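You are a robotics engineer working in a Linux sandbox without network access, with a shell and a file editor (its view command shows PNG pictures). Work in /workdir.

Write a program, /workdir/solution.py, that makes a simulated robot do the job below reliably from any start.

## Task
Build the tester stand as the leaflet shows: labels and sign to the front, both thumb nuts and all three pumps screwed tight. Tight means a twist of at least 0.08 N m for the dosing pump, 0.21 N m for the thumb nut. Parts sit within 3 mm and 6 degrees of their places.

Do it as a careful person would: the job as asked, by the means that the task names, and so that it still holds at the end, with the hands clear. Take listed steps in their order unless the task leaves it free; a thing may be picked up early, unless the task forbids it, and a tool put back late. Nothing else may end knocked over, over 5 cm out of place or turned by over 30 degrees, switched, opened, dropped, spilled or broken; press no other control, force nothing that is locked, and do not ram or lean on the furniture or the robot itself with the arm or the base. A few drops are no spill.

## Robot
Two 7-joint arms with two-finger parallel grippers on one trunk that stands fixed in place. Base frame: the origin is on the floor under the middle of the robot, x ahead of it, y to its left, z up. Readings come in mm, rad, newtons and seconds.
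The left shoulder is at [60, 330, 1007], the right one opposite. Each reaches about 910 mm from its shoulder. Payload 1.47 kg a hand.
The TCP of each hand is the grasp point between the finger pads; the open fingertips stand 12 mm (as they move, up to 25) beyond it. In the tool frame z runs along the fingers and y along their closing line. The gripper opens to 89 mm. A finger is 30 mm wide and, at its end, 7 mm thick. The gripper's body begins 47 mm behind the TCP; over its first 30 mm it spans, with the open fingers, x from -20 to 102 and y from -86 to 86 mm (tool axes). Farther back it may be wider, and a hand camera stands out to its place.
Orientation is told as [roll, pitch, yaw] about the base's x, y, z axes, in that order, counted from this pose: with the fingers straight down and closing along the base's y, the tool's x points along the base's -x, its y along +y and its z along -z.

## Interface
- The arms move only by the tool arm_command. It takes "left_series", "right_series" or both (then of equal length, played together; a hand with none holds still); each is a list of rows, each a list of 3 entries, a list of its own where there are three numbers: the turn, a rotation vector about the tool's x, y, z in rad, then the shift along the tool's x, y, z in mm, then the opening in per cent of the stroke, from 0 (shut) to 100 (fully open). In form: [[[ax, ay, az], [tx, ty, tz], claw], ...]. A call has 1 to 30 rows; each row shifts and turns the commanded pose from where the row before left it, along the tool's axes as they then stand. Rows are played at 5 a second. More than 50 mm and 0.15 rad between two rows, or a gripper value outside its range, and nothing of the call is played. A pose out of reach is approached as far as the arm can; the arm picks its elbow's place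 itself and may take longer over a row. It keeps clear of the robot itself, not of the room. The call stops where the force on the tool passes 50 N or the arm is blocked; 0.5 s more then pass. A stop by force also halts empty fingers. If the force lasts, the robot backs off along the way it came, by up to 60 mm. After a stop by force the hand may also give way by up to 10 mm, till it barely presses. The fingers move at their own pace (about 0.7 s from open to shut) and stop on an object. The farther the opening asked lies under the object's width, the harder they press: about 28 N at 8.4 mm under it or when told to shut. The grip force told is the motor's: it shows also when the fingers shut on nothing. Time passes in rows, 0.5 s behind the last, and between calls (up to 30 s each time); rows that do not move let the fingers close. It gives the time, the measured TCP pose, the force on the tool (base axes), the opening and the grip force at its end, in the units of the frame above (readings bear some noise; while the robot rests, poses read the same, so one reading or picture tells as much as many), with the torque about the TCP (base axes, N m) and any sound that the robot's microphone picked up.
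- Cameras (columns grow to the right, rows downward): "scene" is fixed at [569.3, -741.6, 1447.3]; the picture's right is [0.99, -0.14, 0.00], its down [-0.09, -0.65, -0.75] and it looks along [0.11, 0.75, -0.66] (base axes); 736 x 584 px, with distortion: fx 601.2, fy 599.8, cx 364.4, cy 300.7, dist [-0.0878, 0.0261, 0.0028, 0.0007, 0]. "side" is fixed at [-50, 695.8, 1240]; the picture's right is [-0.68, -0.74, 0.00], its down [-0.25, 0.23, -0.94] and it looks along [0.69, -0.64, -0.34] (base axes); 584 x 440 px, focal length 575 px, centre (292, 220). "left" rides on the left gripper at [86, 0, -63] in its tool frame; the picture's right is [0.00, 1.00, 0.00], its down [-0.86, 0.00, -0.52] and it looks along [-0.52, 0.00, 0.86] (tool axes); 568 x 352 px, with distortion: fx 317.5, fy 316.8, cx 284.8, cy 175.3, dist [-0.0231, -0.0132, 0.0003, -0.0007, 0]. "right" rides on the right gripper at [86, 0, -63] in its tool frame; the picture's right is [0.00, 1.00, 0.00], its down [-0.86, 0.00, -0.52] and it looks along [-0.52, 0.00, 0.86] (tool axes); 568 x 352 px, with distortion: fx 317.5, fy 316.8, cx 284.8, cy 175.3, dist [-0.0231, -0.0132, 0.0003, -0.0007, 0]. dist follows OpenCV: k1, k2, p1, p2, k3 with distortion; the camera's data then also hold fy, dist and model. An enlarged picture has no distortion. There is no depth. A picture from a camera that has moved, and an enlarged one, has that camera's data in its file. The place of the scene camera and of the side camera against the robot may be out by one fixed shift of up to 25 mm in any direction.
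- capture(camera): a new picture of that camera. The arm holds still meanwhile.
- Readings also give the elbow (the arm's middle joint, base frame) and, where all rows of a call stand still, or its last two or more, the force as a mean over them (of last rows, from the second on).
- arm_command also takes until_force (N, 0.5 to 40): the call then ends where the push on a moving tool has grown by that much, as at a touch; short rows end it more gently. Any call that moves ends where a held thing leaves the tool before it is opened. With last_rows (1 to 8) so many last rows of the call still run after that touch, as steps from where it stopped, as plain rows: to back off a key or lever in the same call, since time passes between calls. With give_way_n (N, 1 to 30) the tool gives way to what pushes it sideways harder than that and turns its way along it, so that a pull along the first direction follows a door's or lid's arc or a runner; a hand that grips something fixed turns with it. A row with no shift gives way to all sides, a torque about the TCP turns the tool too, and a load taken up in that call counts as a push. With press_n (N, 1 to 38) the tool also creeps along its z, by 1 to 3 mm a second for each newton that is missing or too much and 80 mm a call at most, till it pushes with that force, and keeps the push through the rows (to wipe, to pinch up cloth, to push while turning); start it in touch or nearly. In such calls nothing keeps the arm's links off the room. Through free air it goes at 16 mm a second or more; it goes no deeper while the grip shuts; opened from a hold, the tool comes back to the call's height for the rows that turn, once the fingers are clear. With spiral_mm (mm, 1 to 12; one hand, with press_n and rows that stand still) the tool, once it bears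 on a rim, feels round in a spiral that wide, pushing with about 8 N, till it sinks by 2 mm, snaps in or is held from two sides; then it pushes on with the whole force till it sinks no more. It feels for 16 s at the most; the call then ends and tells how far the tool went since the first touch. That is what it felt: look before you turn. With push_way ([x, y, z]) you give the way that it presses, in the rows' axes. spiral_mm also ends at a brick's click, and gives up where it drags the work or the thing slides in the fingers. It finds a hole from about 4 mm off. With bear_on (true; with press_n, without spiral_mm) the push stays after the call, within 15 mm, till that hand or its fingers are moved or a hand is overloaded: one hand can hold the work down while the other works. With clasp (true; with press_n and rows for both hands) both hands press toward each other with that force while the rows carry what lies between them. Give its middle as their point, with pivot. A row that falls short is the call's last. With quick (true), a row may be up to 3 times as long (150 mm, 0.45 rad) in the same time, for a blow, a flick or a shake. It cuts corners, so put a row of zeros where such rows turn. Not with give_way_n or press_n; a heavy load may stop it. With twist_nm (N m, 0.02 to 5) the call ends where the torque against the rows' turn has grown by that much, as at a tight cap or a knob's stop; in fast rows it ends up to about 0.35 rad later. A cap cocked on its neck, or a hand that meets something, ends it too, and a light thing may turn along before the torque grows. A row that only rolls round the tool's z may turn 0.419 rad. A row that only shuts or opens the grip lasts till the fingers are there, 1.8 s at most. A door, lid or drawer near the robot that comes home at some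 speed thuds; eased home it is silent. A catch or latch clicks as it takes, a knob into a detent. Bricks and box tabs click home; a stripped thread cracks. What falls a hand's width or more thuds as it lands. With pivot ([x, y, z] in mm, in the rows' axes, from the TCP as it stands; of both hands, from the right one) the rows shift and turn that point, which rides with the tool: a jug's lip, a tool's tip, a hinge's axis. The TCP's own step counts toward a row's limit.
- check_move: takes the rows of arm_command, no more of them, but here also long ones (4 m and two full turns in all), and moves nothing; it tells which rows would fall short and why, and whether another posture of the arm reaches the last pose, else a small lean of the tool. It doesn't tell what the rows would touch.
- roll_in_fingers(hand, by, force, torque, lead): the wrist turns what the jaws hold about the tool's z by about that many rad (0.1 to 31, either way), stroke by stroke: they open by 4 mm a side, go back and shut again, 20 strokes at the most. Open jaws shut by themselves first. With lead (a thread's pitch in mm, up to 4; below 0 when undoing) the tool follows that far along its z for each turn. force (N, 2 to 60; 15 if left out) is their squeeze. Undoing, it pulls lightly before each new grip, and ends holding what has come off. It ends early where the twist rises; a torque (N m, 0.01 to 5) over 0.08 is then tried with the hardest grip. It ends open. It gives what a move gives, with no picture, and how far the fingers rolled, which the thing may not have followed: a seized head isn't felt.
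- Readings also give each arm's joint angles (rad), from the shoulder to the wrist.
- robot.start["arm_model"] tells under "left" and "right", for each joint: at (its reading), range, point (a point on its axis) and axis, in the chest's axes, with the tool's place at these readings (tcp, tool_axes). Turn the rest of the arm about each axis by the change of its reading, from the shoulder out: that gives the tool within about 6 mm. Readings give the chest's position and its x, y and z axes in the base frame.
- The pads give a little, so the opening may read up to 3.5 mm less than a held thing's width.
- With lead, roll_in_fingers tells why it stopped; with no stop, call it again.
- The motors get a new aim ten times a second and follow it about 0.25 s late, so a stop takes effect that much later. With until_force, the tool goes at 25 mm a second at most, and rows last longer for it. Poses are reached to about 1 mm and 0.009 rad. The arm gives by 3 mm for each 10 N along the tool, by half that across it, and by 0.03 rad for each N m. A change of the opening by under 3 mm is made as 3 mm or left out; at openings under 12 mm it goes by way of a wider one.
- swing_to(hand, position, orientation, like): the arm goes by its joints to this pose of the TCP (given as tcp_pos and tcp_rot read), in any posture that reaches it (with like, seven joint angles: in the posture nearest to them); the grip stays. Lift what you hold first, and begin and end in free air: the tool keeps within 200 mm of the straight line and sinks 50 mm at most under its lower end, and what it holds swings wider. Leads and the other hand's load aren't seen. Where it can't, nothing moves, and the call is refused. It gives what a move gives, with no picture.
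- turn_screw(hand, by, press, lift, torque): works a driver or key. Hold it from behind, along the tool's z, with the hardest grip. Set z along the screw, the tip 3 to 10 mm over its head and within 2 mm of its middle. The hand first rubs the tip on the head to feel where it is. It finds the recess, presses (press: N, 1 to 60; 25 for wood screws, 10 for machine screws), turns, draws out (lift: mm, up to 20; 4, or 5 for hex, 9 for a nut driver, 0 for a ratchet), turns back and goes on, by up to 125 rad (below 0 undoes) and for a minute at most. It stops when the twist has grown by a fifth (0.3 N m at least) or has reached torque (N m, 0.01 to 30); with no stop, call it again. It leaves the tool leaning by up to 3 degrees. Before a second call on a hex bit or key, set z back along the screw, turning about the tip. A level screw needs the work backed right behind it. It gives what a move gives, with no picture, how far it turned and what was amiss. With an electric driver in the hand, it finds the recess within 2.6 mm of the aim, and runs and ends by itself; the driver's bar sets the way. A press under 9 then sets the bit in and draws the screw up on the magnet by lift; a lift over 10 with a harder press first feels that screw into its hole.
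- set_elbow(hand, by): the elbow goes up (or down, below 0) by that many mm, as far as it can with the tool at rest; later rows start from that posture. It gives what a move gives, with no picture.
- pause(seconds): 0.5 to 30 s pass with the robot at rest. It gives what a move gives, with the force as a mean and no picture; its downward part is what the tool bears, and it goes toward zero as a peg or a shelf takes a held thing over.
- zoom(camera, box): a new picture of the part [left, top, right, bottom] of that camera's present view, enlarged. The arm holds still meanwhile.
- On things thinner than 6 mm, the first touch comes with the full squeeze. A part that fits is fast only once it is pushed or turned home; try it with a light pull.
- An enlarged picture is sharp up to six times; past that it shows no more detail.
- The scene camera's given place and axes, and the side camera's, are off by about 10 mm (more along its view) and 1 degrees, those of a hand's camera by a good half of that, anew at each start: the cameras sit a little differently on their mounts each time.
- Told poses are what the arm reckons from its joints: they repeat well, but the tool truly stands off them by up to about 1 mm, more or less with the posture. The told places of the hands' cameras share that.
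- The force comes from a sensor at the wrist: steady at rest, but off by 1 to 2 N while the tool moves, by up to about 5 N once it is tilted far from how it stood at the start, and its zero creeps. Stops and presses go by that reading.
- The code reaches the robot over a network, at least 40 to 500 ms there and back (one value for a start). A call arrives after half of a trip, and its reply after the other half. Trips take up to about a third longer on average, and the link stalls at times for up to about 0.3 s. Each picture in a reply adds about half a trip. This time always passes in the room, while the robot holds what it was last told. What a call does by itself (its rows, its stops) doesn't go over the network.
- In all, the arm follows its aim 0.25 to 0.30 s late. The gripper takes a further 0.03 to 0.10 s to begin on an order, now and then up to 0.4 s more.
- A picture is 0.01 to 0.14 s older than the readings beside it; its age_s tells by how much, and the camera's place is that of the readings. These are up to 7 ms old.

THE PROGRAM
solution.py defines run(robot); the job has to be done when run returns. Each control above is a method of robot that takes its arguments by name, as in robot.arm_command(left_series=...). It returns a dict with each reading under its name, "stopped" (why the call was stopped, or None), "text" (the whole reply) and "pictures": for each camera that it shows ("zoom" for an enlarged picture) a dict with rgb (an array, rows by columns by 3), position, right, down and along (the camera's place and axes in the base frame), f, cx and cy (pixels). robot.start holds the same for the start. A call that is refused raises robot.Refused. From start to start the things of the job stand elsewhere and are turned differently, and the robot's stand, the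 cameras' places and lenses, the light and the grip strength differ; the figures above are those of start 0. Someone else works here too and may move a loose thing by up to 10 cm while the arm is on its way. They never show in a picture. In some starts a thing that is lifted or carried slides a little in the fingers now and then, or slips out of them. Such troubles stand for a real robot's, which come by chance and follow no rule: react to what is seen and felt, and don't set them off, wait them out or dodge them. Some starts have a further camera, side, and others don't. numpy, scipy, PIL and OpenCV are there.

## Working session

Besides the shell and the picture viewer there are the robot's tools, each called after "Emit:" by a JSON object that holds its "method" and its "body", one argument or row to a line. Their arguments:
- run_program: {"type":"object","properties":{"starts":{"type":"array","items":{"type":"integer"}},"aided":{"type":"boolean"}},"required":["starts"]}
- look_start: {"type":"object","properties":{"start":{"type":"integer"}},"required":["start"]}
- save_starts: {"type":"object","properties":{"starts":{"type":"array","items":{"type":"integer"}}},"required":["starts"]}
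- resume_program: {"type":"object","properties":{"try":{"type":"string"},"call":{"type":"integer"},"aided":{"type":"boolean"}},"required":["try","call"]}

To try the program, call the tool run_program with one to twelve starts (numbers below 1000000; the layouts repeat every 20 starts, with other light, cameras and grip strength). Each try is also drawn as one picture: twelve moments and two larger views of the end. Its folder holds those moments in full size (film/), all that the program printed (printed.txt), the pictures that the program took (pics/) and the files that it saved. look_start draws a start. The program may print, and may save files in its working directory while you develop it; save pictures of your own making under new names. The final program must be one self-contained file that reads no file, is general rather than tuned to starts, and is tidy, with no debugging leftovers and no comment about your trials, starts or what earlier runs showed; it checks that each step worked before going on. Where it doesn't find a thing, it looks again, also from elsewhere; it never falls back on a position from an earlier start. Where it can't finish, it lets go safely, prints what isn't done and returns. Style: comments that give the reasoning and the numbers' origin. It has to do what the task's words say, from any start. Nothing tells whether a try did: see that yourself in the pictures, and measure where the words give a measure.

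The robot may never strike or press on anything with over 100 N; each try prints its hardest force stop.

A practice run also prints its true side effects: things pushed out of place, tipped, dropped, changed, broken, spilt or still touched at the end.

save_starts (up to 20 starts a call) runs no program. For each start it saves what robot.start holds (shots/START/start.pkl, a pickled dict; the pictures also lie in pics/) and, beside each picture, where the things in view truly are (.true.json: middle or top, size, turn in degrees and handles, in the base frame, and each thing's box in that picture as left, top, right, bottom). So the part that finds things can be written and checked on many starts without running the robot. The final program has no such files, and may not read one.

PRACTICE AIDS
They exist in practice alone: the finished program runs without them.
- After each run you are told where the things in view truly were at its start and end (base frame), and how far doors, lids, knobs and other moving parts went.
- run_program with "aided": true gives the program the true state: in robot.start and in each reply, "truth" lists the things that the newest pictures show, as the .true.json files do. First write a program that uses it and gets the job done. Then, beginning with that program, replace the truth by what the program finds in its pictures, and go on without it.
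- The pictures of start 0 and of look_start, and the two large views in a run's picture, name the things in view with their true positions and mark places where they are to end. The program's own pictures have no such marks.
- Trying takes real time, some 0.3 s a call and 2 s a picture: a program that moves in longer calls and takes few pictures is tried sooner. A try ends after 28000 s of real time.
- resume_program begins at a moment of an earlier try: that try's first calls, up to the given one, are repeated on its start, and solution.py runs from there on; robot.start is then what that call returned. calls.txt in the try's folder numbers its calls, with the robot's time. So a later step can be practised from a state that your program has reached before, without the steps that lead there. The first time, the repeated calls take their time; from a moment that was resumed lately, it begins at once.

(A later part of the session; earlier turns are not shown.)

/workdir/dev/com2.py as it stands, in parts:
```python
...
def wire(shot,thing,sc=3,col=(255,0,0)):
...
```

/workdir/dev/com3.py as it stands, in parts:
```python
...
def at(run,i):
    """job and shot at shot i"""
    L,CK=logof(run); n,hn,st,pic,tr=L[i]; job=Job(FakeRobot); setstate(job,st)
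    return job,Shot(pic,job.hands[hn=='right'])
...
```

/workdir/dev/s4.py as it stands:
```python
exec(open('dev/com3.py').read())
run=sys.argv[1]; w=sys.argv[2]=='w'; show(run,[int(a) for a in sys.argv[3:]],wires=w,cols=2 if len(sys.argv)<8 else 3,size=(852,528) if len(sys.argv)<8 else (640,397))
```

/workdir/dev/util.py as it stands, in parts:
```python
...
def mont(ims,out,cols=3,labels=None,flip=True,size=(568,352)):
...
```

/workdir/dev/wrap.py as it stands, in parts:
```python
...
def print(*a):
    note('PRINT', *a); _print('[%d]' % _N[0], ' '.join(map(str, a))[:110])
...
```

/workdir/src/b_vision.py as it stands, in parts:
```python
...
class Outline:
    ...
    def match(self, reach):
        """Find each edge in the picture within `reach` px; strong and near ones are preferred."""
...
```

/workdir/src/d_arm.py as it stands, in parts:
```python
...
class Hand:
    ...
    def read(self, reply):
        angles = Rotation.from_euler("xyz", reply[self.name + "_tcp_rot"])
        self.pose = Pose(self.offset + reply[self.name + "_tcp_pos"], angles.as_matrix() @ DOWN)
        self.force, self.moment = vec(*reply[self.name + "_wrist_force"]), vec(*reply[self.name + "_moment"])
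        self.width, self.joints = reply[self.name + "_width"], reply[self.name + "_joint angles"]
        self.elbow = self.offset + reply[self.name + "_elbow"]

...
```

Emit:
{"method": "run_program", "body": {
  "starts": [60,61,62,63,64,65,66,69]
}}

```text
start 60: the program ran to its end; ended at 617 s after 284 calls; force stops 0; side effects: none; picture: runs/049_start60/film.png
truly, at the start (base frame, mm): tester bottle middle [586.0, 307.0, 792.0], turned -70.0 degrees; tester bottle middle [567.0, 406.0, 792.0], turned -103.0 degrees; tester bottle middle [568.0, 216.0, 792.0], turned -81.0 degrees; locking plate middle [685.0, 330.0, 758.0], turned -90.0 degrees; drip tray middle [638.0, -281.0, 749.0], turned -87.0 degrees; tester sign middle [770.0, 290.0, 841.0], turned -90.0 degrees; dosing pump middle [748.0, -230.0, 812.0], turned -90.0 degrees; dosing pump middle [748.0, -300.0, 812.0], turned -90.0 degrees; dosing pump middle [748.0, -370.0, 812.0], turned -90.0 degrees; thumb nut middle [558.0, -235.0, 748.0], turned -74.0 degrees; thumb nut middle [586.0, -297.0, 748.0], turned -90.0 degrees; tester stand base middle [700.0, 0.0, 801.0], turned -90.0 degrees
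truly, at the end (base frame, mm): tester bottle middle [710.0, 72.0, 806.0], turned -90.0 degrees; tester bottle middle [710.0, 0.0, 806.0], turned -90.0 degrees; tester bottle middle [711.0, -72.0, 806.0], turned -90.0 degrees; locking plate middle [711.0, 0.0, 839.0], turned -90.0 degrees; drip tray middle [658.0, -1.0, 763.0], turned -90.0 degrees; tester sign middle [772.0, 290.0, 841.0], turned -90.0 degrees; dosing pump middle [748.0, -230.0, 812.0], turned -90.0 degrees; dosing pump middle [748.0, -300.0, 812.0], turned -90.0 degrees; dosing pump middle [748.0, -370.0, 812.0], turned -90.0 degrees; thumb nut middle [710.0, 126.0, 850.0], turned -95.0 degrees; thumb nut middle [710.0, -126.0, 850.0], turned -119.0 degrees
[104] trouble: the left hand stopped: HARNESS drop at [651. 185. 900.]
[117] found locking plate (643.2, 214.3, 759.4; yaw -1.9, tilt 12.0) [-0.2  0.1  1. ]
[283] The stand is built.
calls 284 shots 39 wall 665

start 61: the program ran to its end; ended at 1402 s after 535 calls; force stops 0; side effects: none; picture: runs/049_start61/film.png
truly, at the start (base frame, mm): tester bottle middle [608.0, 303.0, 792.0], turned -88.0 degrees; tester bottle middle [572.0, 406.0, 792.0], turned -137.0 degrees; tester bottle middle [577.0, 151.0, 792.0], turned -111.0 degrees; locking plate middle [685.0, 330.0, 758.0], turned -90.0 degrees; drip tray middle [664.0, -268.0, 749.0], turned -91.0 degrees; tester sign middle [770.0, 290.0, 841.0], turned -90.0 degrees; dosing pump middle [748.0, -230.0, 812.0], turned -90.0 degrees; dosing pump middle [748.0, -300.0, 812.0], turned -90.0 degrees; dosing pump middle [748.0, -370.0, 812.0], turned -90.0 degrees; thumb nut middle [583.0, -94.0, 748.0], turned -74.0 degrees; thumb nut middle [550.0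, -201.0, 748.0], turned -91.0 degrees; tester stand base middle [700.0, 0.0, 801.0], turned -90.0 degrees
truly, at the end (base frame, mm): tester bottle middle [711.0, 72.0, 806.0], turned -90.0 degrees; tester bottle middle [711.0, -1.0, 806.0], turned -90.0 degrees; tester bottle middle [824.0, -54.0, 762.0], turned -76.0 degrees; locking plate middle [710.0, 0.0, 839.0], turned -90.0 degrees; drip tray middle [659.0, 1.0, 763.0], turned -90.0 degrees; tester sign middle [772.0, 290.0, 841.0], turned -90.0 degrees; dosing pump middle [748.0, -230.0, 812.0], turned -90.0 degrees; dosing pump middle [748.0, -300.0, 812.0], turned -90.0 degrees; dosing pump middle [748.0, -370.0, 812.0], turned -90.0 degrees; thumb nut middle [711.0, 126.0, 850.0], turned -104.0 degrees; thumb nut middle [710.0, -126.0, 850.0], turned -120.0 degrees
[38] trouble: the fingers met something above the drip tray
[50] found drip tray (671.4, -328.2, 740.1; yaw -1.2, tilt 5.9) [-0.1 -0.   1. ]
[78] trouble: the right hand stopped: HARNESS drop at [650.  21. 874.]
[106] found orange bottle (653.8, 46.2, 752.8; yaw -97.7, tilt 7.5) [0.1 0.1 1. ]
[109] trouble: the orange bottle is not where it was
[132] found orange bottle (669.2, 61.5, 740.0; yaw -108.0, tilt 0.0) [0. 0. 1.]
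[140] trouble: the fingers met something above the orange bottle
[152] found orange bottle (669.6, 60.6, 740.0; yaw -101.6, tilt 0.0) [0. 0. 1.]
[160] trouble: the fingers met something above the orange bottle
[174] found orange bottle (673.7, 60.1, 740.0; yaw -90.1, tilt 0.0) [0. 0. 1.]
[182] trouble: the fingers met something above the orange bottle
[194] found orange bottle (667.7, 54.5, 740.0; yaw -102.9, tilt 0.0) [0. 0. 1.]
[202] trouble: the fingers met something above the orange bottle
[213] found orange bottle (669.1, 60.9, 740.0; yaw 169.7, tilt 0.0) [0. 0. 1.]
[219] trouble: the fingers shut to 45.6 mm on the orange bottle
[233] found orange bottle (666.4, 56.8, 740.0; yaw -104.9, tilt 0.0) [0. 0. 1.]
[241] trouble: the fingers met something above the orange bottle
[257] found orange bottle (672.1, 59.8, 740.0; yaw -95.8, tilt 0.0) [0. 0. 1.]
[259] trouble: the orange bottle is not where it was
[270] found orange bottle (657.4, 44.9, 754.0; yaw 89.7, tilt 0.0) [0. 0. 1.]
[336] trouble: the left hand stopped: HARNESS drop at [650. 225. 899.]
[349] found locking plate (639.6, 266.9, 749.4; yaw -8.3, tilt 16.9) [-0.3  0.1  1. ]
[378] trouble: the right hand stopped: HARNESS drop at [ 547. -200.  871.]
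[391] found thumb nut (550.6, -199.2, 741.7; yaw 0.0, tilt 0.9) [ 0. -0.  1.]
[534] The stand is built.
calls 535 shots 109 wall 1398

start 62: the program ran to its end; ended at 989 s after 430 calls; force stops 0; side effects: none; picture: runs/049_start62/film.png
truly, at the start (base frame, mm): tester bottle middle [580.0, 296.0, 792.0], turned -68.0 degrees; tester bottle middle [542.0, 411.0, 792.0], turned -118.0 degrees; tester bottle middle [553.0, 110.0, 792.0], turned -99.0 degrees; locking plate middle [685.0, 330.0, 758.0], turned -90.0 degrees; drip tray middle [615.0, -262.0, 749.0], turned -104.0 degrees; tester sign middle [770.0, 290.0, 841.0], turned -90.0 degrees; dosing pump middle [748.0, -230.0, 812.0], turned -90.0 degrees; dosing pump middle [748.0, -300.0, 812.0], turned -90.0 degrees; dosing pump middle [748.0, -370.0, 812.0], turned -90.0 degrees; thumb nut middle [542.0, -121.0, 748.0], turned -97.0 degrees; thumb nut middle [535.0, -291.0, 748.0], turned -105.0 degrees
truly, at the end (base frame, mm): tester bottle middle [711.0, 72.0, 806.0], turned -90.0 degrees; tester bottle middle [711.0, 0.0, 806.0], turned -90.0 degrees; tester bottle middle [710.0, -72.0, 806.0], turned -90.0 degrees; locking plate middle [711.0, -1.0, 839.0], turned -90.0 degrees; drip tray middle [660.0, 0.0, 763.0], turned -90.0 degrees; tester sign middle [772.0, 290.0, 841.0], turned -90.0 degrees; dosing pump middle [748.0, -230.0, 812.0], turned -90.0 degrees; dosing pump middle [748.0, -300.0, 812.0], turned -90.0 degrees; dosing pump middle [748.0, -370.0, 812.0], turned -90.0 degrees; thumb nut middle [710.0, 126.0, 850.0], turned -140.0 degrees; thumb nut middle [710.0, -126.0, 850.0], turned -142.0 degrees
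[57] trouble: the right hand stopped: HARNESS drop at [639.   2. 875.]
[84] found orange bottle (551.0, 74.8, 761.6; yaw -64.7, tilt 90.0) [0.3 0.9 0. ]
[108] found orange bottle (550.4, 180.4, 740.2; yaw 0.2, tilt 0.0) [0. 0. 1.]
[159] trouble: the left hand stopped: HARNESS drop at [577. 301. 877.]
[172] found yellow bottle (577.0, 294.5, 740.2; yaw 15.4, tilt 0.0) [0. 0. 1.]
[200] trouble: the left hand stopped: HARNESS drop at [650. 113. 898.]
[213] found locking plate (646.3, 157.9, 761.8; yaw -4.4, tilt 15.8) [-0.2  0.1  1. ]
[241] trouble: the right hand stopped: HARNESS drop at [ 622. -208.  859.]
[254] found thumb nut (589.1, -241.0, 740.2; yaw -0.0, tilt 0.0) [0. 0. 1.]
[326] trouble: the left hand stopped: HARNESS drop at [633.  13. 866.]
[341] found thumb nut (604.8, -30.9, 741.0; yaw 0.0, tilt 2.2) [0. 0. 1.]
[429] The stand is built.
calls 430 shots 73 wall 1011

start 63: the program ran to its end; ended at 548 s after 165 calls; force stops 0; side effects: none; picture: runs/049_start63/film.png
truly, at the start (base frame, mm): tester bottle middle [586.0, 312.0, 792.0], turned -93.0 degrees; tester bottle middle [540.0, 410.0, 792.0], turned -113.0 degrees; tester bottle middle [560.0, 209.0, 792.0], turned -81.0 degrees; locking plate middle [685.0, 330.0, 758.0], turned -90.0 degrees; drip tray middle [611.0, -264.0, 749.0], turned -87.0 degrees; tester sign middle [770.0, 290.0, 841.0], turned -90.0 degrees; dosing pump middle [748.0, -230.0, 812.0], turned -90.0 degrees; dosing pump middle [748.0, -300.0, 812.0], turned -90.0 degrees; dosing pump middle [748.0, -370.0, 812.0], turned -90.0 degrees; thumb nut middle [548.0, -218.0, 748.0], turned -116.0 degrees; thumb nut middle [543.0, -270.0, 748.0], turned -105.0 degrees
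truly, at the end (base frame, mm): tester bottle middle [586.0, 312.0, 792.0], turned -93.0 degrees; tester bottle middle [540.0, 410.0, 792.0], turned -113.0 degrees; tester bottle middle [560.0, 209.0, 792.0], turned -81.0 degrees; locking plate middle [685.0, 330.0, 758.0], turned -90.0 degrees; drip tray middle [655.0, -68.0, 769.0], turned -90.0 degrees; tester sign middle [770.0, 290.0, 841.0], turned -90.0 degrees; dosing pump middle [748.0, -230.0, 812.0], turned -90.0 degrees; dosing pump middle [748.0, -300.0, 812.0], turned -90.0 degrees; dosing pump middle [748.0, -370.0, 812.0], turned -90.0 degrees; thumb nut middle [548.0, -218.0, 748.0], turned -116.0 degrees; thumb nut middle [543.0, -270.0, 748.0], turned -105.0 degrees
[33] trouble: the fingers shut to 0.0 mm on the drip tray
[46] found drip tray (677.6, -266.3, 738.7; yaw 3.3, tilt 5.5) [-0.1 -0.   1. ]
[56] trouble: the right hand stopped: HARNESS drop at [644.   1. 839.]
[71] found drip tray (662.3, -63.6, 740.0; yaw -0.3, tilt 0.0) [0. 0. 1.]
[71] trouble: no hand can bring the drip tray from where it is to its place
[84] found drip tray (662.4, -63.8, 740.9; yaw -0.3, tilt 2.3) [-0.  0.  1.]
[84] trouble: no hand can bring the drip tray from where it is to its place
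[97] found drip tray (662.1, -63.7, 740.0; yaw -0.3, tilt 0.0) [0. 0. 1.]
[97] trouble: no hand can bring the drip tray from where it is to its place
[110] found drip tray (662.2, -63.5, 740.0; yaw -0.3, tilt 0.0) [0. 0. 1.]
[110] trouble: no hand can bring the drip tray from where it is to its place
[122] found drip tray (662.2, -45.0, 740.0; yaw 0.0, tilt 0.0) [0. 0. 1.]
[122] trouble: no hand can bring the drip tray from where it is to its place
[136] found drip tray (662.2, -45.5, 740.0; yaw -0.1, tilt 0.0) [0. 0. 1.]
[136] trouble: no hand can bring the drip tray from where it is to its place
[150] found drip tray (662.0, -63.1, 740.0; yaw -0.2, tilt 0.0) [0. 0. 1.]
[150] trouble: no hand can bring the drip tray from where it is to its place
[163] found drip tray (662.2, -63.8, 740.0; yaw -0.2, tilt 0.0) [0. 0. 1.]
[163] trouble: no hand can bring the drip tray from where it is to its place
[164] Given up: the drip tray could not be fitted. Not done: drip tray, orange bottle, green bottle, yellow bottle, 
calls 165 shots 58 wall 612

start 64: the program ran to its end; ended at 2052 s after 524 calls; force stops 0; side effects: none; picture: runs/049_start64/film.png
truly, at the start (base frame, mm): tester bottle middle [574.0, 296.0, 792.0], turned -74.0 degrees; tester bottle middle [609.0, 414.0, 792.0], turned -105.0 degrees; tester bottle middle [559.0, 200.0, 792.0], turned -104.0 degrees; locking plate middle [685.0, 330.0, 758.0], turned -90.0 degrees; drip tray middle [651.0, -296.0, 749.0], turned -89.0 degrees; tester sign middle [770.0, 290.0, 841.0], turned -90.0 degrees; dosing pump middle [748.0, -230.0, 812.0], turned -90.0 degrees; dosing pump middle [748.0, -300.0, 812.0], turned -90.0 degrees; dosing pump middle [748.0, -370.0, 812.0], turned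 -90.0 degrees; thumb nut middle [549.0, -212.0, 748.0], turned -61.0 degrees; thumb nut middle [577.0, -282.0, 748.0], turned -76.0 degrees; tester stand base middle [700.0, 0.0, 801.0], turned -90.0 degrees
truly, at the end (base frame, mm): tester bottle middle [703.0, 56.0, 798.0], turned -87.0 degrees; tester bottle middle [710.0, -1.0, 806.0], turned -90.0 degrees; tester bottle middle [711.0, -72.0, 806.0], turned -90.0 degrees; locking plate middle [685.0, 330.0, 758.0], turned -90.0 degrees; drip tray middle [658.0, -1.0, 763.0], turned -90.0 degrees; tester sign middle [770.0, 290.0, 841.0], turned -90.0 degrees; dosing pump middle [748.0, -230.0, 812.0], turned -90.0 degrees; dosing pump middle [748.0, -300.0, 812.0], turned -90.0 degrees; dosing pump middle [748.0, -370.0, 812.0], turned -90.0 degrees; thumb nut middle [549.0, -212.0, 748.0], turned -61.0 degrees; thumb nut middle [577.0, -282.0, 748.0], turned -76.0 degrees
[91] trouble: the left hand stopped: HARNESS drop at [669.  79. 877.]
[133] found yellow bottle (671.0, 54.8, 740.0; yaw -176.9, tilt 0.0) [0. 0. 1.]
[141] trouble: the fingers met something above the yellow bottle
[187] found yellow bottle (666.4, 12.5, 755.7; yaw -86.7, tilt 88.1) [ 0.1 -1.  -0. ]
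[187] trouble: no hand can bring the yellow bottle from where it is to its place
[224] found yellow bottle (670.8, 54.5, 740.0; yaw -177.0, tilt 0.0) [0. 0. 1.]
[232] trouble: the fingers met something above the yellow bottle
[267] found yellow bottle (670.8, 55.3, 740.0; yaw -176.9, tilt 0.0) [0. 0. 1.]
[275] trouble: the fingers met something above the yellow bottle
[316] found yellow bottle (671.2, 55.0, 740.0; yaw -177.1, tilt 0.0) [0. 0. 1.]
[324] trouble: the fingers met something above the yellow bottle
[372] found yellow bottle (672.1, 55.1, 740.0; yaw -176.9, tilt 0.0) [0. 0. 1.]
[380] trouble: the fingers met something above the yellow bottle
[426] found yellow bottle (671.7, 55.2, 740.0; yaw -177.0, tilt 0.0) [0. 0. 1.]
[434] trouble: the fingers met something above the yellow bottle
[484] found yellow bottle (666.8, 20.1, 761.4; yaw -85.0, tilt 90.0) [ 0.1 -1.   0. ]
[484] trouble: no hand can bring the yellow bottle from where it is to its place
[522] found yellow bottle (662.1, 19.4, 758.8; yaw -82.4, tilt 84.4) [ 0.1 -1.  -0.1]
[522] trouble: no hand can bring the yellow bottle from where it is to its place
[523] Given up: the yellow bottle could not be fitted. Not done: yellow bottle, locking plate, thumb nut, thumb nut.
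calls 524 shots 164 wall 1947

start 65: the program ran to its end; ended at 1213 s after 318 calls; force stops 0; side effects: ts bottle green on the floor; picture: runs/049_start65/film.png
truly, at the start (base frame, mm): tester bottle middle [570.0, 307.0, 792.0], turned -83.0 degrees; tester bottle middle [571.0, 402.0, 792.0], turned -112.0 degrees; tester bottle middle [555.0, 98.0, 792.0], turned -59.0 degrees; locking plate middle [685.0, 330.0, 758.0], turned -90.0 degrees; drip tray middle [676.0, -271.0, 749.0], turned -96.0 degrees; tester sign middle [770.0, 290.0, 841.0], turned -90.0 degrees; dosing pump middle [748.0, -230.0, 812.0], turned -90.0 degrees; dosing pump middle [748.0, -300.0, 812.0], turned -90.0 degrees; dosing pump middle [748.0, -370.0, 812.0], turned -90.0 degrees; thumb nut middle [541.0, -252.0, 748.0], turned -67.0 degrees; thumb nut middle [594.0, -183.0, 748.0], turned -85.0 degrees
truly, at the end (base frame, mm): tester bottle middle [570.0, 307.0, 792.0], turned -83.0 degrees; tester bottle middle [497.0, -18.0, 22.0], turned 16.0 degrees; tester bottle middle [711.0, -73.0, 806.0], turned -90.0 degrees; locking plate middle [685.0, 330.0, 758.0], turned -90.0 degrees; drip tray middle [659.0, -1.0, 763.0], turned -90.0 degrees; tester sign middle [770.0, 290.0, 841.0], turned -90.0 degrees; dosing pump middle [748.0, -230.0, 812.0], turned -90.0 degrees; dosing pump middle [748.0, -300.0, 812.0], turned -90.0 degrees; dosing pump middle [748.0, -370.0, 812.0], turned -90.0 degrees; thumb nut middle [541.0, -252.0, 748.0], turned -67.0 degrees; thumb nut middle [594.0, -183.0, 748.0], turned -85.0 degrees
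[73] trouble: the left hand stopped: HARNESS drop at [565. 406. 950.]
[105] trouble: the green bottle is nowhere to be seen
[131] trouble: the green bottle is nowhere to be seen
[157] trouble: the green bottle is nowhere to be seen
[183] trouble: the green bottle is nowhere to be seen
[210] trouble: the green bottle is nowhere to be seen
[236] trouble: the green bottle is nowhere to be seen
[263] trouble: the green bottle is nowhere to be seen
[289] trouble: the green bottle is nowhere to be seen
[317] trouble: the green bottle is nowhere to be seen
[317] Given up: the green bottle could not be fitted. Not done: green bottle, yellow bottle, locking plate, thumb nu
calls 318 shots 110 wall 1179

start 66: the program ran to its end; ended at 1388 s after 526 calls; force stops 0; side effects: none; picture: runs/049_start66/film.png
truly, at the start (base frame, mm): tester bottle middle [546.0, 298.0, 792.0], turned -83.0 degrees; tester bottle middle [557.0, 398.0, 792.0], turned -137.0 degrees; tester bottle middle [614.0, 252.0, 792.0], turned -84.0 degrees; locking plate middle [685.0, 330.0, 758.0], turned -90.0 degrees; drip tray middle [639.0, -278.0, 749.0], turned -70.0 degrees; tester sign middle [770.0, 290.0, 841.0], turned -90.0 degrees; dosing pump middle [748.0, -230.0, 812.0], turned -90.0 degrees; dosing pump middle [748.0, -300.0, 812.0], turned -90.0 degrees; dosing pump middle [748.0, -370.0, 812.0], turned -90.0 degrees; thumb nut middle [555.0, -186.0, 748.0], turned -60.0 degrees; thumb nut middle [533.0, -315.0, 748.0], turned -65.0 degrees; tester stand base middle [700.0, 0.0, 801.0], turned -90.0 degrees
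truly, at the end (base frame, mm): tester bottle middle [711.0, 72.0, 806.0], turned -90.0 degrees; tester bottle middle [710.0, 0.0, 806.0], turned -90.0 degrees; tester bottle middle [710.0, -72.0, 806.0], turned -90.0 degrees; locking plate middle [711.0, 0.0, 839.0], turned -90.0 degrees; drip tray middle [659.0, 1.0, 763.0], turned -90.0 degrees; tester sign middle [772.0, 290.0, 841.0], turned -90.0 degrees; dosing pump middle [748.0, -230.0, 812.0], turned -90.0 degrees; dosing pump middle [748.0, -300.0, 812.0], turned -90.0 degrees; dosing pump middle [748.0, -370.0, 812.0], turned -90.0 degrees; thumb nut middle [555.0, -186.0, 748.0], turned -60.0 degrees; thumb nut middle [591.0, -343.0, 753.0], turned 134.0 degrees
[64] trouble: the left hand stopped: HARNESS drop at [699. -72. 875.]
[72] trouble: the orange bottle stopped 40.5 mm above its seat
[90] found orange bottle (523.6, 180.5, 740.1; yaw -0.2, tilt 0.0) [0. 0. 1.]
[125] trouble: the left hand stopped: HARNESS drop at [630.  87. 978.]
[179] trouble: the green bottle is nowhere to be seen
[201] found green bottle (580.2, 183.8, 761.5; yaw 9.7, tilt 90.0) [-1.  -0.2  0. ]
[203] trouble: the green bottle is not where it was
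[215] found green bottle (580.1, 184.0, 761.5; yaw 10.1, tilt 90.0) [-1.  -0.2  0. ]
[241] found green bottle (548.2, 418.5, 740.1; yaw 45.6, tilt 0.0) [0. 0. 1.]
[300] trouble: the fingers shut to 14.8 mm on the thumb nut
[314] found thumb nut (584.2, -384.1, 741.0; yaw -0.0, tilt 1.6) [ 0. -0.  1.]
[324] trouble: the right hand stopped: HARNESS drop at [ 621. -306.  921.]
[338] found thumb nut (569.0, -337.0, 758.3; yaw 180.0, tilt 1.4) [-0.  0. -1.]
[344] trouble: the fingers shut to 14.8 mm on the thumb nut
[359] found thumb nut (578.5, -337.4, 758.3; yaw 180.0, tilt 1.0) [-0.  0. -1.]
[365] trouble: the fingers shut to 14.4 mm on the thumb nut
[383] found thumb nut (589.1, -336.8, 758.3; yaw -180.0, tilt 2.4) [-0. -0. -1.]
[389] trouble: the fingers shut to 14.8 mm on the thumb nut
[407] found thumb nut (598.4, -336.4, 758.4; yaw -180.0, tilt 0.6) [ 0.  0. -1.]
[413] trouble: the fingers shut to 14.8 mm on the thumb nut
[430] found thumb nut (607.7, -334.3, 757.1; yaw 180.0, tilt 0.0) [-0. -0. -1.]
[436] trouble: the fingers shut to 15.1 mm on the thumb nut
[453] found thumb nut (620.2, -334.2, 757.1; yaw 180.0, tilt 0.0) [-0. -0. -1.]
[459] trouble: the fingers shut to 14.4 mm on the thumb nut
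[474] found thumb nut (629.4, -334.4, 757.1; yaw 180.0, tilt 0.0) [-0. -0. -1.]
[480] trouble: the fingers shut to 14.0 mm on the thumb nut
[493] found thumb nut (643.3, -333.3, 757.1; yaw 180.0, tilt 0.0) [-0. -0. -1.]
[522] found thumb nut (584.6, -348.5, 754.4; yaw 44.5, tilt 89.9) [0.7 0.7 0. ]
[523] trouble: the right hand stopped: fell short of its pose
[524] Given up: the thumb nut could not be fitted. Not done: thumb nut, thumb nut.
calls 526 shots 120 wall 1308

start 69: the program ran to its end; ended at 875 s after 370 calls; force stops 0; side effects: none; picture: runs/049_start69/film.png
truly, at the start (base frame, mm): tester bottle middle [562.0, 318.0, 792.0], turned -97.0 degrees; tester bottle middle [563.0, 417.0, 792.0], turned -112.0 degrees; tester bottle middle [568.0, 149.0, 792.0], turned -98.0 degrees; locking plate middle [685.0, 330.0, 758.0], turned -90.0 degrees; drip tray middle [668.0, -313.0, 749.0], turned -89.0 degrees; tester sign middle [770.0, 290.0, 841.0], turned -90.0 degrees; dosing pump middle [748.0, -230.0, 812.0], turned -90.0 degrees; dosing pump middle [748.0, -300.0, 812.0], turned -90.0 degrees; dosing pump middle [748.0, -370.0, 812.0], turned -90.0 degrees; thumb nut middle [563.0, -177.0, 748.0], turned -124.0 degrees; thumb nut middle [554.0, -309.0, 748.0], turned -112.0 degrees
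truly, at the end (base frame, mm): tester bottle middle [709.0, 71.0, 806.0], turned -90.0 degrees; tester bottle middle [709.0, 0.0, 806.0], turned -90.0 degrees; tester bottle middle [709.0, -73.0, 806.0], turned -90.0 degrees; locking plate middle [709.0, -1.0, 839.0], turned -90.0 degrees; drip tray middle [658.0, 0.0, 763.0], turned -91.0 degrees; tester sign middle [772.0, 290.0, 841.0], turned -90.0 degrees; dosing pump middle [748.0, -230.0, 812.0], turned -90.0 degrees; dosing pump middle [748.0, -300.0, 812.0], turned -90.0 degrees; dosing pump middle [748.0, -370.0, 812.0], turned -90.0 degrees; thumb nut middle [710.0, 126.0, 850.0], turned -136.0 degrees; thumb nut middle [709.0, -126.0, 850.0], turned -140.0 degrees
[73] trouble: the left hand stopped: HARNESS drop at [555. 420. 951.]
[109] found green bottle (560.3, 471.9, 762.6; yaw 101.1, tilt 89.6) [ 0.4  0.9 -0. ]
[136] found green bottle (548.3, 462.4, 739.0; yaw 44.9, tilt 0.0) [0. 0. 1.]
[199] trouble: the right hand stopped: HARNESS drop at [ 603. -248.  838.]
[212] found thumb nut (572.3, -283.1, 740.7; yaw -0.1, tilt 0.9) [0. 0. 1.]
[279] trouble: the left hand stopped: HARNESS drop at [ 562. -176.  872.]
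[293] found thumb nut (562.9, -176.1, 741.0; yaw 0.0, tilt 2.5) [ 0. -0.  1.]
[369] The stand is built.
calls 370 shots 68 wall 939
```

```bash
cd /workdir; dev/T 049_start61 76 135 | grep -E "shot|cand|PRINT|refine" | cut -c1-140 | head -70
```

```text
   # PRINT trouble: the right hand stopped: HARNESS drop at [650.  21. 874.]
82 capt r shot 21
85 capt r shot 22
   # refine ('orange bottle', (661.7, 26.8, 775.4; yaw 76.5, tilt 90.0)) 0.53 
   # refine ('orange bottle', (661.3, 29.9, 769.6; yaw 73.6, tilt 86.4)) 0.43 
   # cand orange bottle 0.47 0.53 (661.7, 26.8, 775.4; yaw 76.5, tilt 90.0) [0.2 1.  0. ]
   # refine ('orange bottle', (682.7, 119.2, 775.4; yaw -102.2, tilt 90.0)) 0.57 
   # refine ('orange bottle', (675.6, 115.8, 779.0; yaw -97.6, tilt 87.5)) 0.49 
   # cand orange bottle 0.46 0.57 (682.7, 119.2, 775.4; yaw -102.2, tilt 90.0) [-0.2 -1.   0. ]
   # refine ('orange bottle', (641.0, 73.9, 775.4; yaw -12.5, tilt 90.0)) 0.43 
   # refine ('orange bottle', (644.5, 71.8, 777.5; yaw -12.4, tilt 86.9)) 0.49 
   # cand orange bottle 0.45 0.43 (641.0, 73.9, 775.4; yaw -12.5, tilt 90.0) [ 1.  -0.2  0. ]
   # refine ('orange bottle', (668.0, 57.4, 740.0; yaw -11.3, tilt 0.0)) 0.5 
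   # refine ('orange bottle', (666.7, 58.9, 738.1; yaw -11.3, tilt 2.6)) 0.59 
   # cand orange bottle 0.45 0.51 (666.7, 58.9, 738.1; yaw -11.3, tilt 2.6) [ 0. -0.  1.]
   # refine ('orange bottle', (724.5, 55.6, 775.4; yaw 168.1, tilt 90.0)) 0.45 
   # refine ('orange bottle', (723.6, 54.3, 774.7; yaw 168.4, tilt 89.0)) 0.45 
   # cand orange bottle 0.44 0.45 (724.5, 55.6, 775.4; yaw 168.1, tilt 90.0) [-1.   0.2  0. ]
   # refine ('orange bottle', (653.2, 75.3, 761.4; yaw -11.3, tilt 90.0)) 0.44 
   # refine ('orange bottle', (658.5, 78.1, 759.1; yaw -13.1, tilt 89.8)) 0.42 
   # cand orange bottle 0.42 0.44 (653.2, 75.3, 761.4; yaw -11.3, tilt 90.0) [ 1.  -0.2  0. ]
   # refine ('orange bottle', (659.1, 34.7, 761.4; yaw 73.4, tilt 90.0)) 0.36 
   # refine ('orange bottle', (663.6, 31.5, 766.0; yaw 77.0, tilt 89.0)) 0.46 
   # cand orange bottle 0.42 0.38 (663.6, 31.5, 766.0; yaw 77.0, tilt 89.0) [ 0.2  1.  -0. ]
   # refine ('orange bottle', (705.3, 118.1, 761.4; yaw -125.5, tilt 90.0)) 0.3 
   # refine ('orange bottle', (702.5, 117.7, 769.8; yaw -118.6, tilt 87.4)) 0.4 
   # cand orange bottle 0.41 0.32 (702.5, 117.7, 769.8; yaw -118.6, tilt 87.4) [-0.5 -0.9 -0. ]
   # refine ('orange bottle', (732.6, 56.7, 761.4; yaw 164.5, tilt 90.0)) 0.35 
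   # refine ('orange bottle', (733.4, 55.8, 763.4; yaw 160.0, tilt 81.7)) 0.43 
   # cand orange bottle 0.41 0.35 (733.4, 55.8, 763.4; yaw 160.0, tilt 81.7) [-0.9  0.3 -0.1]
87 capt r shot 23
91 capt l shot 24
93 capt l shot 25
   # refine ('orange bottle', (695.1, 114.7, 775.4; yaw -108.7, tilt 90.0)) 0.39 
   # refine ('orange bottle', (693.3, 115.2, 776.9; yaw -107.4, tilt 89.4)) 0.44 
   # cand orange bottle 0.46 0.39 (695.1, 114.7, 775.4; yaw -108.7, tilt 90.0) [-0.3 -0.9  0. ]
   # refine ('orange bottle', (669.1, 38.8, 775.4; yaw 71.2, tilt 90.0)) 0.39 
   # refine ('orange bottle', (669.2, 38.0, 778.8; yaw 70.8, tilt 86.9)) 0.39 
   # cand orange bottle 0.45 0.39 (669.1, 38.8, 775.4; yaw 71.2, tilt 90.0) [0.3 0.9 0. ]
   # refine ('orange bottle', (652.8, 49.5, 761.4; yaw 41.9, tilt 90.0)) 0.34 
   # refine ('orange bottle', (652.0, 50.2, 763.0; yaw 41.1, tilt 88.3)) 0.34 
   # cand orange bottle 0.42 0.34 (652.8, 49.5, 761.4; yaw 41.9, tilt 90.0) [0.7 0.7 0. ]
   # refine ('orange bottle', (699.1, 107.0, 761.4; yaw -108.7, tilt 90.0)) 0.36 
   # refine ('orange bottle', (696.0, 107.4, 762.0; yaw -107.1, tilt 87.2)) 0.4 
   # cand orange bottle 0.41 0.36 (699.1, 107.0, 761.4; yaw -108.7, tilt 90.0) [-0.3 -0.9  0. ]
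   # refine ('orange bottle', (720.8, 113.8, 761.4; yaw -135.3, tilt 90.0)) 0.34 
   # refine ('orange bottle', (719.4, 116.0, 763.1; yaw -132.9, tilt 89.1)) 0.33 
   # cand orange bottle 0.4 0.34 (720.8, 113.8, 761.4; yaw -135.3, tilt 90.0) [-0.7 -0.7  0. ]
   # refine ('orange bottle', (717.0, 105.6, 775.4; yaw -130.9, tilt 90.0)) 0.34 
   # refine ('orange bottle', (716.6, 106.7, 777.2; yaw -128.4, tilt 87.9)) 0.33 
   # cand orange bottle 0.4 0.34 (717.0, 105.6, 775.4; yaw -130.9, tilt 90.0) [-0.7 -0.8  0. ]
   # refine ('orange bottle', (660.4, 47.5, 754.0; yaw -13.5, tilt 0.0)) 0.48 
   # refine ('orange bottle', (658.3, 49.9, 756.4; yaw -10.7, tilt 2.8)) 0.46 
   # cand orange bottle 0.39 0.48 (660.4, 47.5, 754.0; yaw -13.5, tilt 0.0) [0. 0. 1.]
   # refine ('orange bottle', (674.6, 32.9, 761.4; yaw 71.0, tilt 90.0)) 0.41 
   # refine ('orange bottle', (672.9, 33.6, 763.2; yaw 71.4, tilt 89.1)) 0.38 
   # cand orange bottle 0.38 0.41 (674.6, 32.9, 761.4; yaw 71.0, tilt 90.0) [0.3 0.9 0. ]
   # refine ('orange bottle', (636.7, 20.4, 775.4; yaw 65.7, tilt 90.0)) 0.35 
   # refine ('orange bottle', (639.1, 19.5, 774.9; yaw 67.7, tilt 88.9)) 0.38 
   # cand orange bottle 0.38 0.35 (636.7, 20.4, 775.4; yaw 65.7, tilt 90.0) [0.4 0.9 0. ]
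95 capt l shot 26
98 capt l shot 27
   # refine ('orange bottle', (647.0, 44.3, 775.4; yaw 15.1, tilt 90.0)) 0.37 
   # refine ('orange bottle', (645.9, 45.9, 778.7; yaw 13.3, tilt 87.8)) 0.4 
   # cand orange bottle 0.34 0.37 (647.0, 44.3, 775.4; yaw 15.1, tilt 90.0) [1.  0.3 0. ]
   # refine ('orange bottle', (684.6, 130.1, 761.4; yaw -60.0, tilt 90.0)) 0.47 
   # refine ('orange bottle', (683.8, 128.1, 761.5; yaw -58.2, tilt 89.0)) 0.48 
   # cand orange bottle 0.33 0.47 (684.6, 130.1, 761.4; yaw -60.0, tilt 90.0) [ 0.5 -0.9  0. ]
   # refine ('orange bottle', (708.2, 47.3, 761.4; yaw 94.7, tilt 90.0)) 0.47 
   # refine ('orange bottle', (705.1, 46.2, 767.3; yaw 93.3, tilt 89.5)) 0.52 
```

```bash
cd /workdir && cat > /tmp/shots.py <<'E'
import sys,re
# print shot indices between two calls
run,a,b=sys.argv[1],int(sys.argv[2]),int(sys.argv[3])
print(*[m[2] for l in open(f'/workdir/runs/{run}/trace.txt') for m in [re.match(r'(\d+) .*shot (\d+)',l)] if m and a<=int(m[1])<=b])
E
python3 /tmp/shots.py 049_start61 78 106; python3 /tmp/shots.py 049_start63 56 71;  python3 /tmp/shots.py 049_start64 91 133; python3 /tmp/shots.py 049_start61 257 300; python3 /tmp/shots.py 049_start66 324 344
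```

```text
21 22 23 24 25 26 27 28 29 30
18 19 20 21 22
20 21 22 23 24 25 26 27 28 29 30 31 32 33 34
73 74 75 76 77 78 79 80 81 82 83
85 86 87 88 89 90
```

```bash
cd /workdir && python3 - <<'E'
exec(open('dev/com3.py').read())
ims=[];lab=[]
for run,ids in (('049_start61',(23,24,25)),('049_start63',(20,21,22)),('049_start64',(22,23,24)),('049_start66',(87,88,89))):
    for i in ids:
        j,s=at(run,i); ims.append(wire(s,[],sc=2)); lab.append(run[-2:]+':%d'%i)
mont(ims,'pics/m.png',cols=3,labels=lab,flip=False,size=(600,372))
E
```

```text
(no output)
```

View /workdir/pics/m.png

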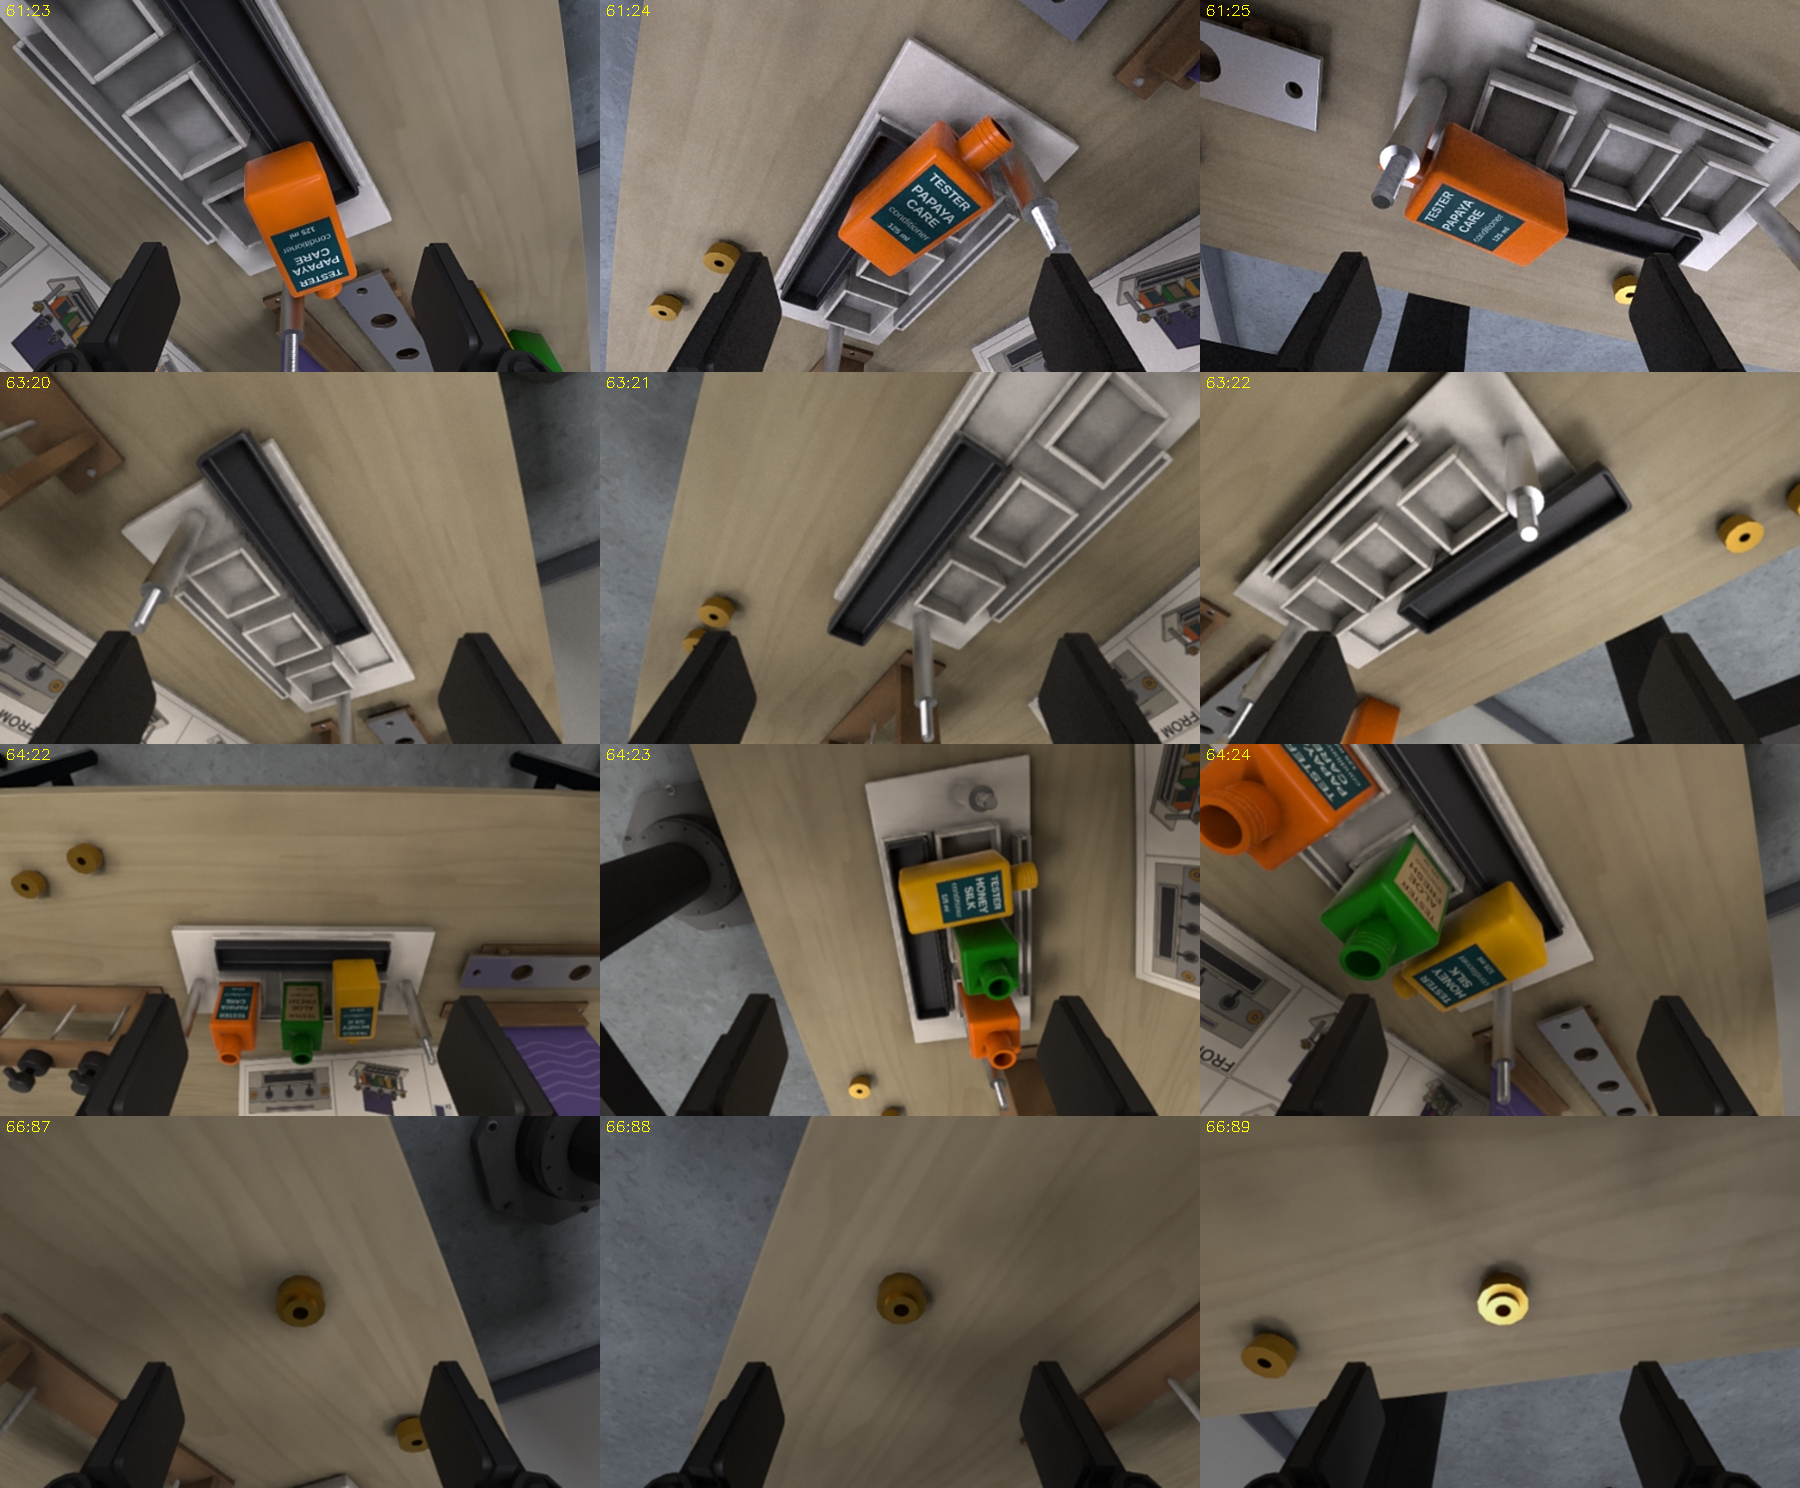

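```bash
cd /workdir && dev/T 049_start61 270 300 | grep -v "cand" | cut -c1-175 | tail -48; python3 dev/s4.py 049_start61 w 78 79 80 81 82 83
```

```text
   # refine ('orange bottle', (657.4, 44.9, 754.0; yaw -0.3, tilt 0.0)) 0.63 
   # refine ('orange bottle', (658.4, 44.6, 753.3; yaw -0.4, tilt 1.8)) 0.65 
   # refine ('orange bottle', (667.7, 61.3, 740.0; yaw -16.7, tilt 0.0)) 0.62 
   # refine ('orange bottle', (671.0, 56.1, 740.1; yaw -16.3, tilt 4.1)) 0.65 
   # face_label ('orange bottle', (657.4, 44.9, 754.0; yaw 89.7, tilt 0.0)) True 
   # plan orange bottle right grip (-11.1, 0.0, 78.8; yaw 180.0, tilt 28.0) tool (657.4, 33.8, 832.8; yaw -90.3, tilt 28.0) to (710.5, -72.6, 754.6; yaw 0.1, tilt 0.0) (699.4,
271 l n=18  (479.7, 400.0, 1023.5; yaw 179.8, tilt 0.2) F[ 0.6 -0.2  0.2] w=88.8
272 r n=14  (656.2, 33.4, 900.0; yaw -90.4, tilt 28.0) F[-0.4  0.1  1.3] w=88.8
273 capt r shot 79
   # refine ('orange bottle', (661.1, 49.6, 754.0; yaw 72.4, tilt 0.0)) 0.53 
274 r n=1  (655.6, 33.8, 900.4; yaw -90.2, tilt 27.9) F[-0.4 -0.1  1.3] w=54.8
275 r n=4  (656.7, 38.4, 886.1; yaw -107.5, tilt 28.1) F[-0.3  0.2  1. ] w=54.8
276 r n=15 {'until_force': 4.0} (656.7, 39.0, 830.7; yaw -107.5, tilt 28.1) F[-0.2  0.6  0.7] w=54.8
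277 r n=1  (656.7, 39.0, 831.0; yaw -107.5, tilt 28.1) F[-0.3  0.5  1.1] w=43.5
278 r n=9 {'until_force': 12.0} (657.4, 39.7, 861.2; yaw -107.5, tilt 27.8) F[ 0.1  0.1 -0.8] w=43.5
279 r n=15  (698.1, -72.8, 874.3; yaw -179.8, tilt 28.0) F[-0.3  0.4 -0.7] w=43.5
280 capt r shot 80
   # refine ('orange bottle', (-26.7, -0.1, 75.3; yaw 180.0, tilt 29.7)) 0.79 
   # sight ('orange bottle', (-26.7, -0.1, 75.3; yaw 180.0, tilt 29.7)) None 
281 r n=3  (694.8, -72.9, 856.2; yaw 179.5, tilt 29.8) F[-0.3  0.8 -0.6] w=43.5
282 r n=8 {'until_force': 4.0} (695.0, -72.1, 836.0; yaw 179.5, tilt 30.0) F[-0.7  0.1  1. ] w=43.5 STOP row 8 (right hand): touch
283 r n=2  (694.8, -72.4, 837.4; yaw 179.5, tilt 29.9) F[-0.5 -0.1 -1.1] w=43.5
284 r n=6 {'until_force': 4.0} (695.6, -71.9, 835.9; yaw 179.6, tilt 30.0) F[-0.6  0.2  0.7] w=43.5 STOP row 4 (right hand): touch
   # short orange bottle 4.6
285 r n=1  (695.1, -72.5, 836.0; yaw 179.6, tilt 30.0) F[-0.7  0.5  0.8] w=54.8
286 r n=5  (695.5, -71.9, 906.6; yaw 179.6, tilt 30.0) F[-0.2  0.4  0.7] w=54.8
287 r n=27  (608.4, -76.3, 919.5; yaw 0.1, tilt 24.0) F[-0.5  0.7  1.1] w=88.8
288 capt r shot 81
   # refine ('orange bottle', (8.4, -71.9, 11.4; yaw -1.7, tilt 0.2)) 0.59 
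   # check orange bottle False 1.7 -2.5 (-1.6, 0.1, -2.6; yaw -1.7, tilt 0.2)
   # face_label ('orange bottle', (710.6, -72.5, 754.3; yaw -0.1, tilt 0.0)) True 
   # ==== STEP green bottle call 288
   # plan green bottle left grip (-6.5, 0.0, 80.7; yaw 180.0, tilt 16.0) tool (568.4, 409.7, 820.7; yaw 132.0, tilt 16.0) to (710.7, -0.5, 754.3; yaw -0.1, tilt 0.0) (704.2, -
289 r n=26  (480.0, -399.9, 1022.6; yaw 179.7, tilt 0.1) F[-0.3  0.5  0.9] w=88.8
290 l n=8  (569.2, 409.7, 890.6; yaw 132.0, tilt 16.3) F[ 0.7 -0.4  0.7] w=88.8
291 capt l shot 82
   # refine ('green bottle', (572.1, 406.8, 740.0; yaw -45.7, tilt 0.0)) 0.85 
292 l n=1  (569.1, 409.6, 890.7; yaw 132.0, tilt 16.3) F[ 0.4 -0.4  0.5] w=54.8
293 l n=2  (567.7, 411.4, 875.7; yaw 134.5, tilt 15.7) F[ 0.4 -0.7  0.3] w=54.8
294 l n=15 {'until_force': 4.0} (567.3, 411.3, 819.9; yaw 134.1, tilt 16.0) F[ 0.5 -0.6  0.5] w=54.8
295 l n=1  (567.5, 411.4, 820.4; yaw 134.1, tilt 16.0) F[ 0.8 -0.7  1.4] w=42.9
296 l n=9 {'until_force': 12.0} (566.8, 411.7, 850.3; yaw 134.1, tilt 15.9) F[ 0.5 -0.4 -1.3] w=42.9
297 l n=27  (705.5, 0.5, 878.6; yaw -179.8, tilt 16.2) F[ 0.8 -0.9 -1. ] w=42.9
298 capt l shot 83
   # refine ('green bottle', (-16.0, 0.0, 80.5; yaw 180.0, tilt 14.7)) 0.92 
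   # sight ('green bottle', (-16.0, 0.0, 80.5; yaw 180.0, tilt 14.7)) None 
299 l n=3  (705.2, -0.3, 861.6; yaw 179.7, tilt 14.4) F[ 0.6 -0.6 -0.8] w=42.9
300 l n=2  (705.6, -0.5, 860.5; yaw 179.6, tilt 14.8) F[ 0.7 -0.6 -0.9] w=42.9
```

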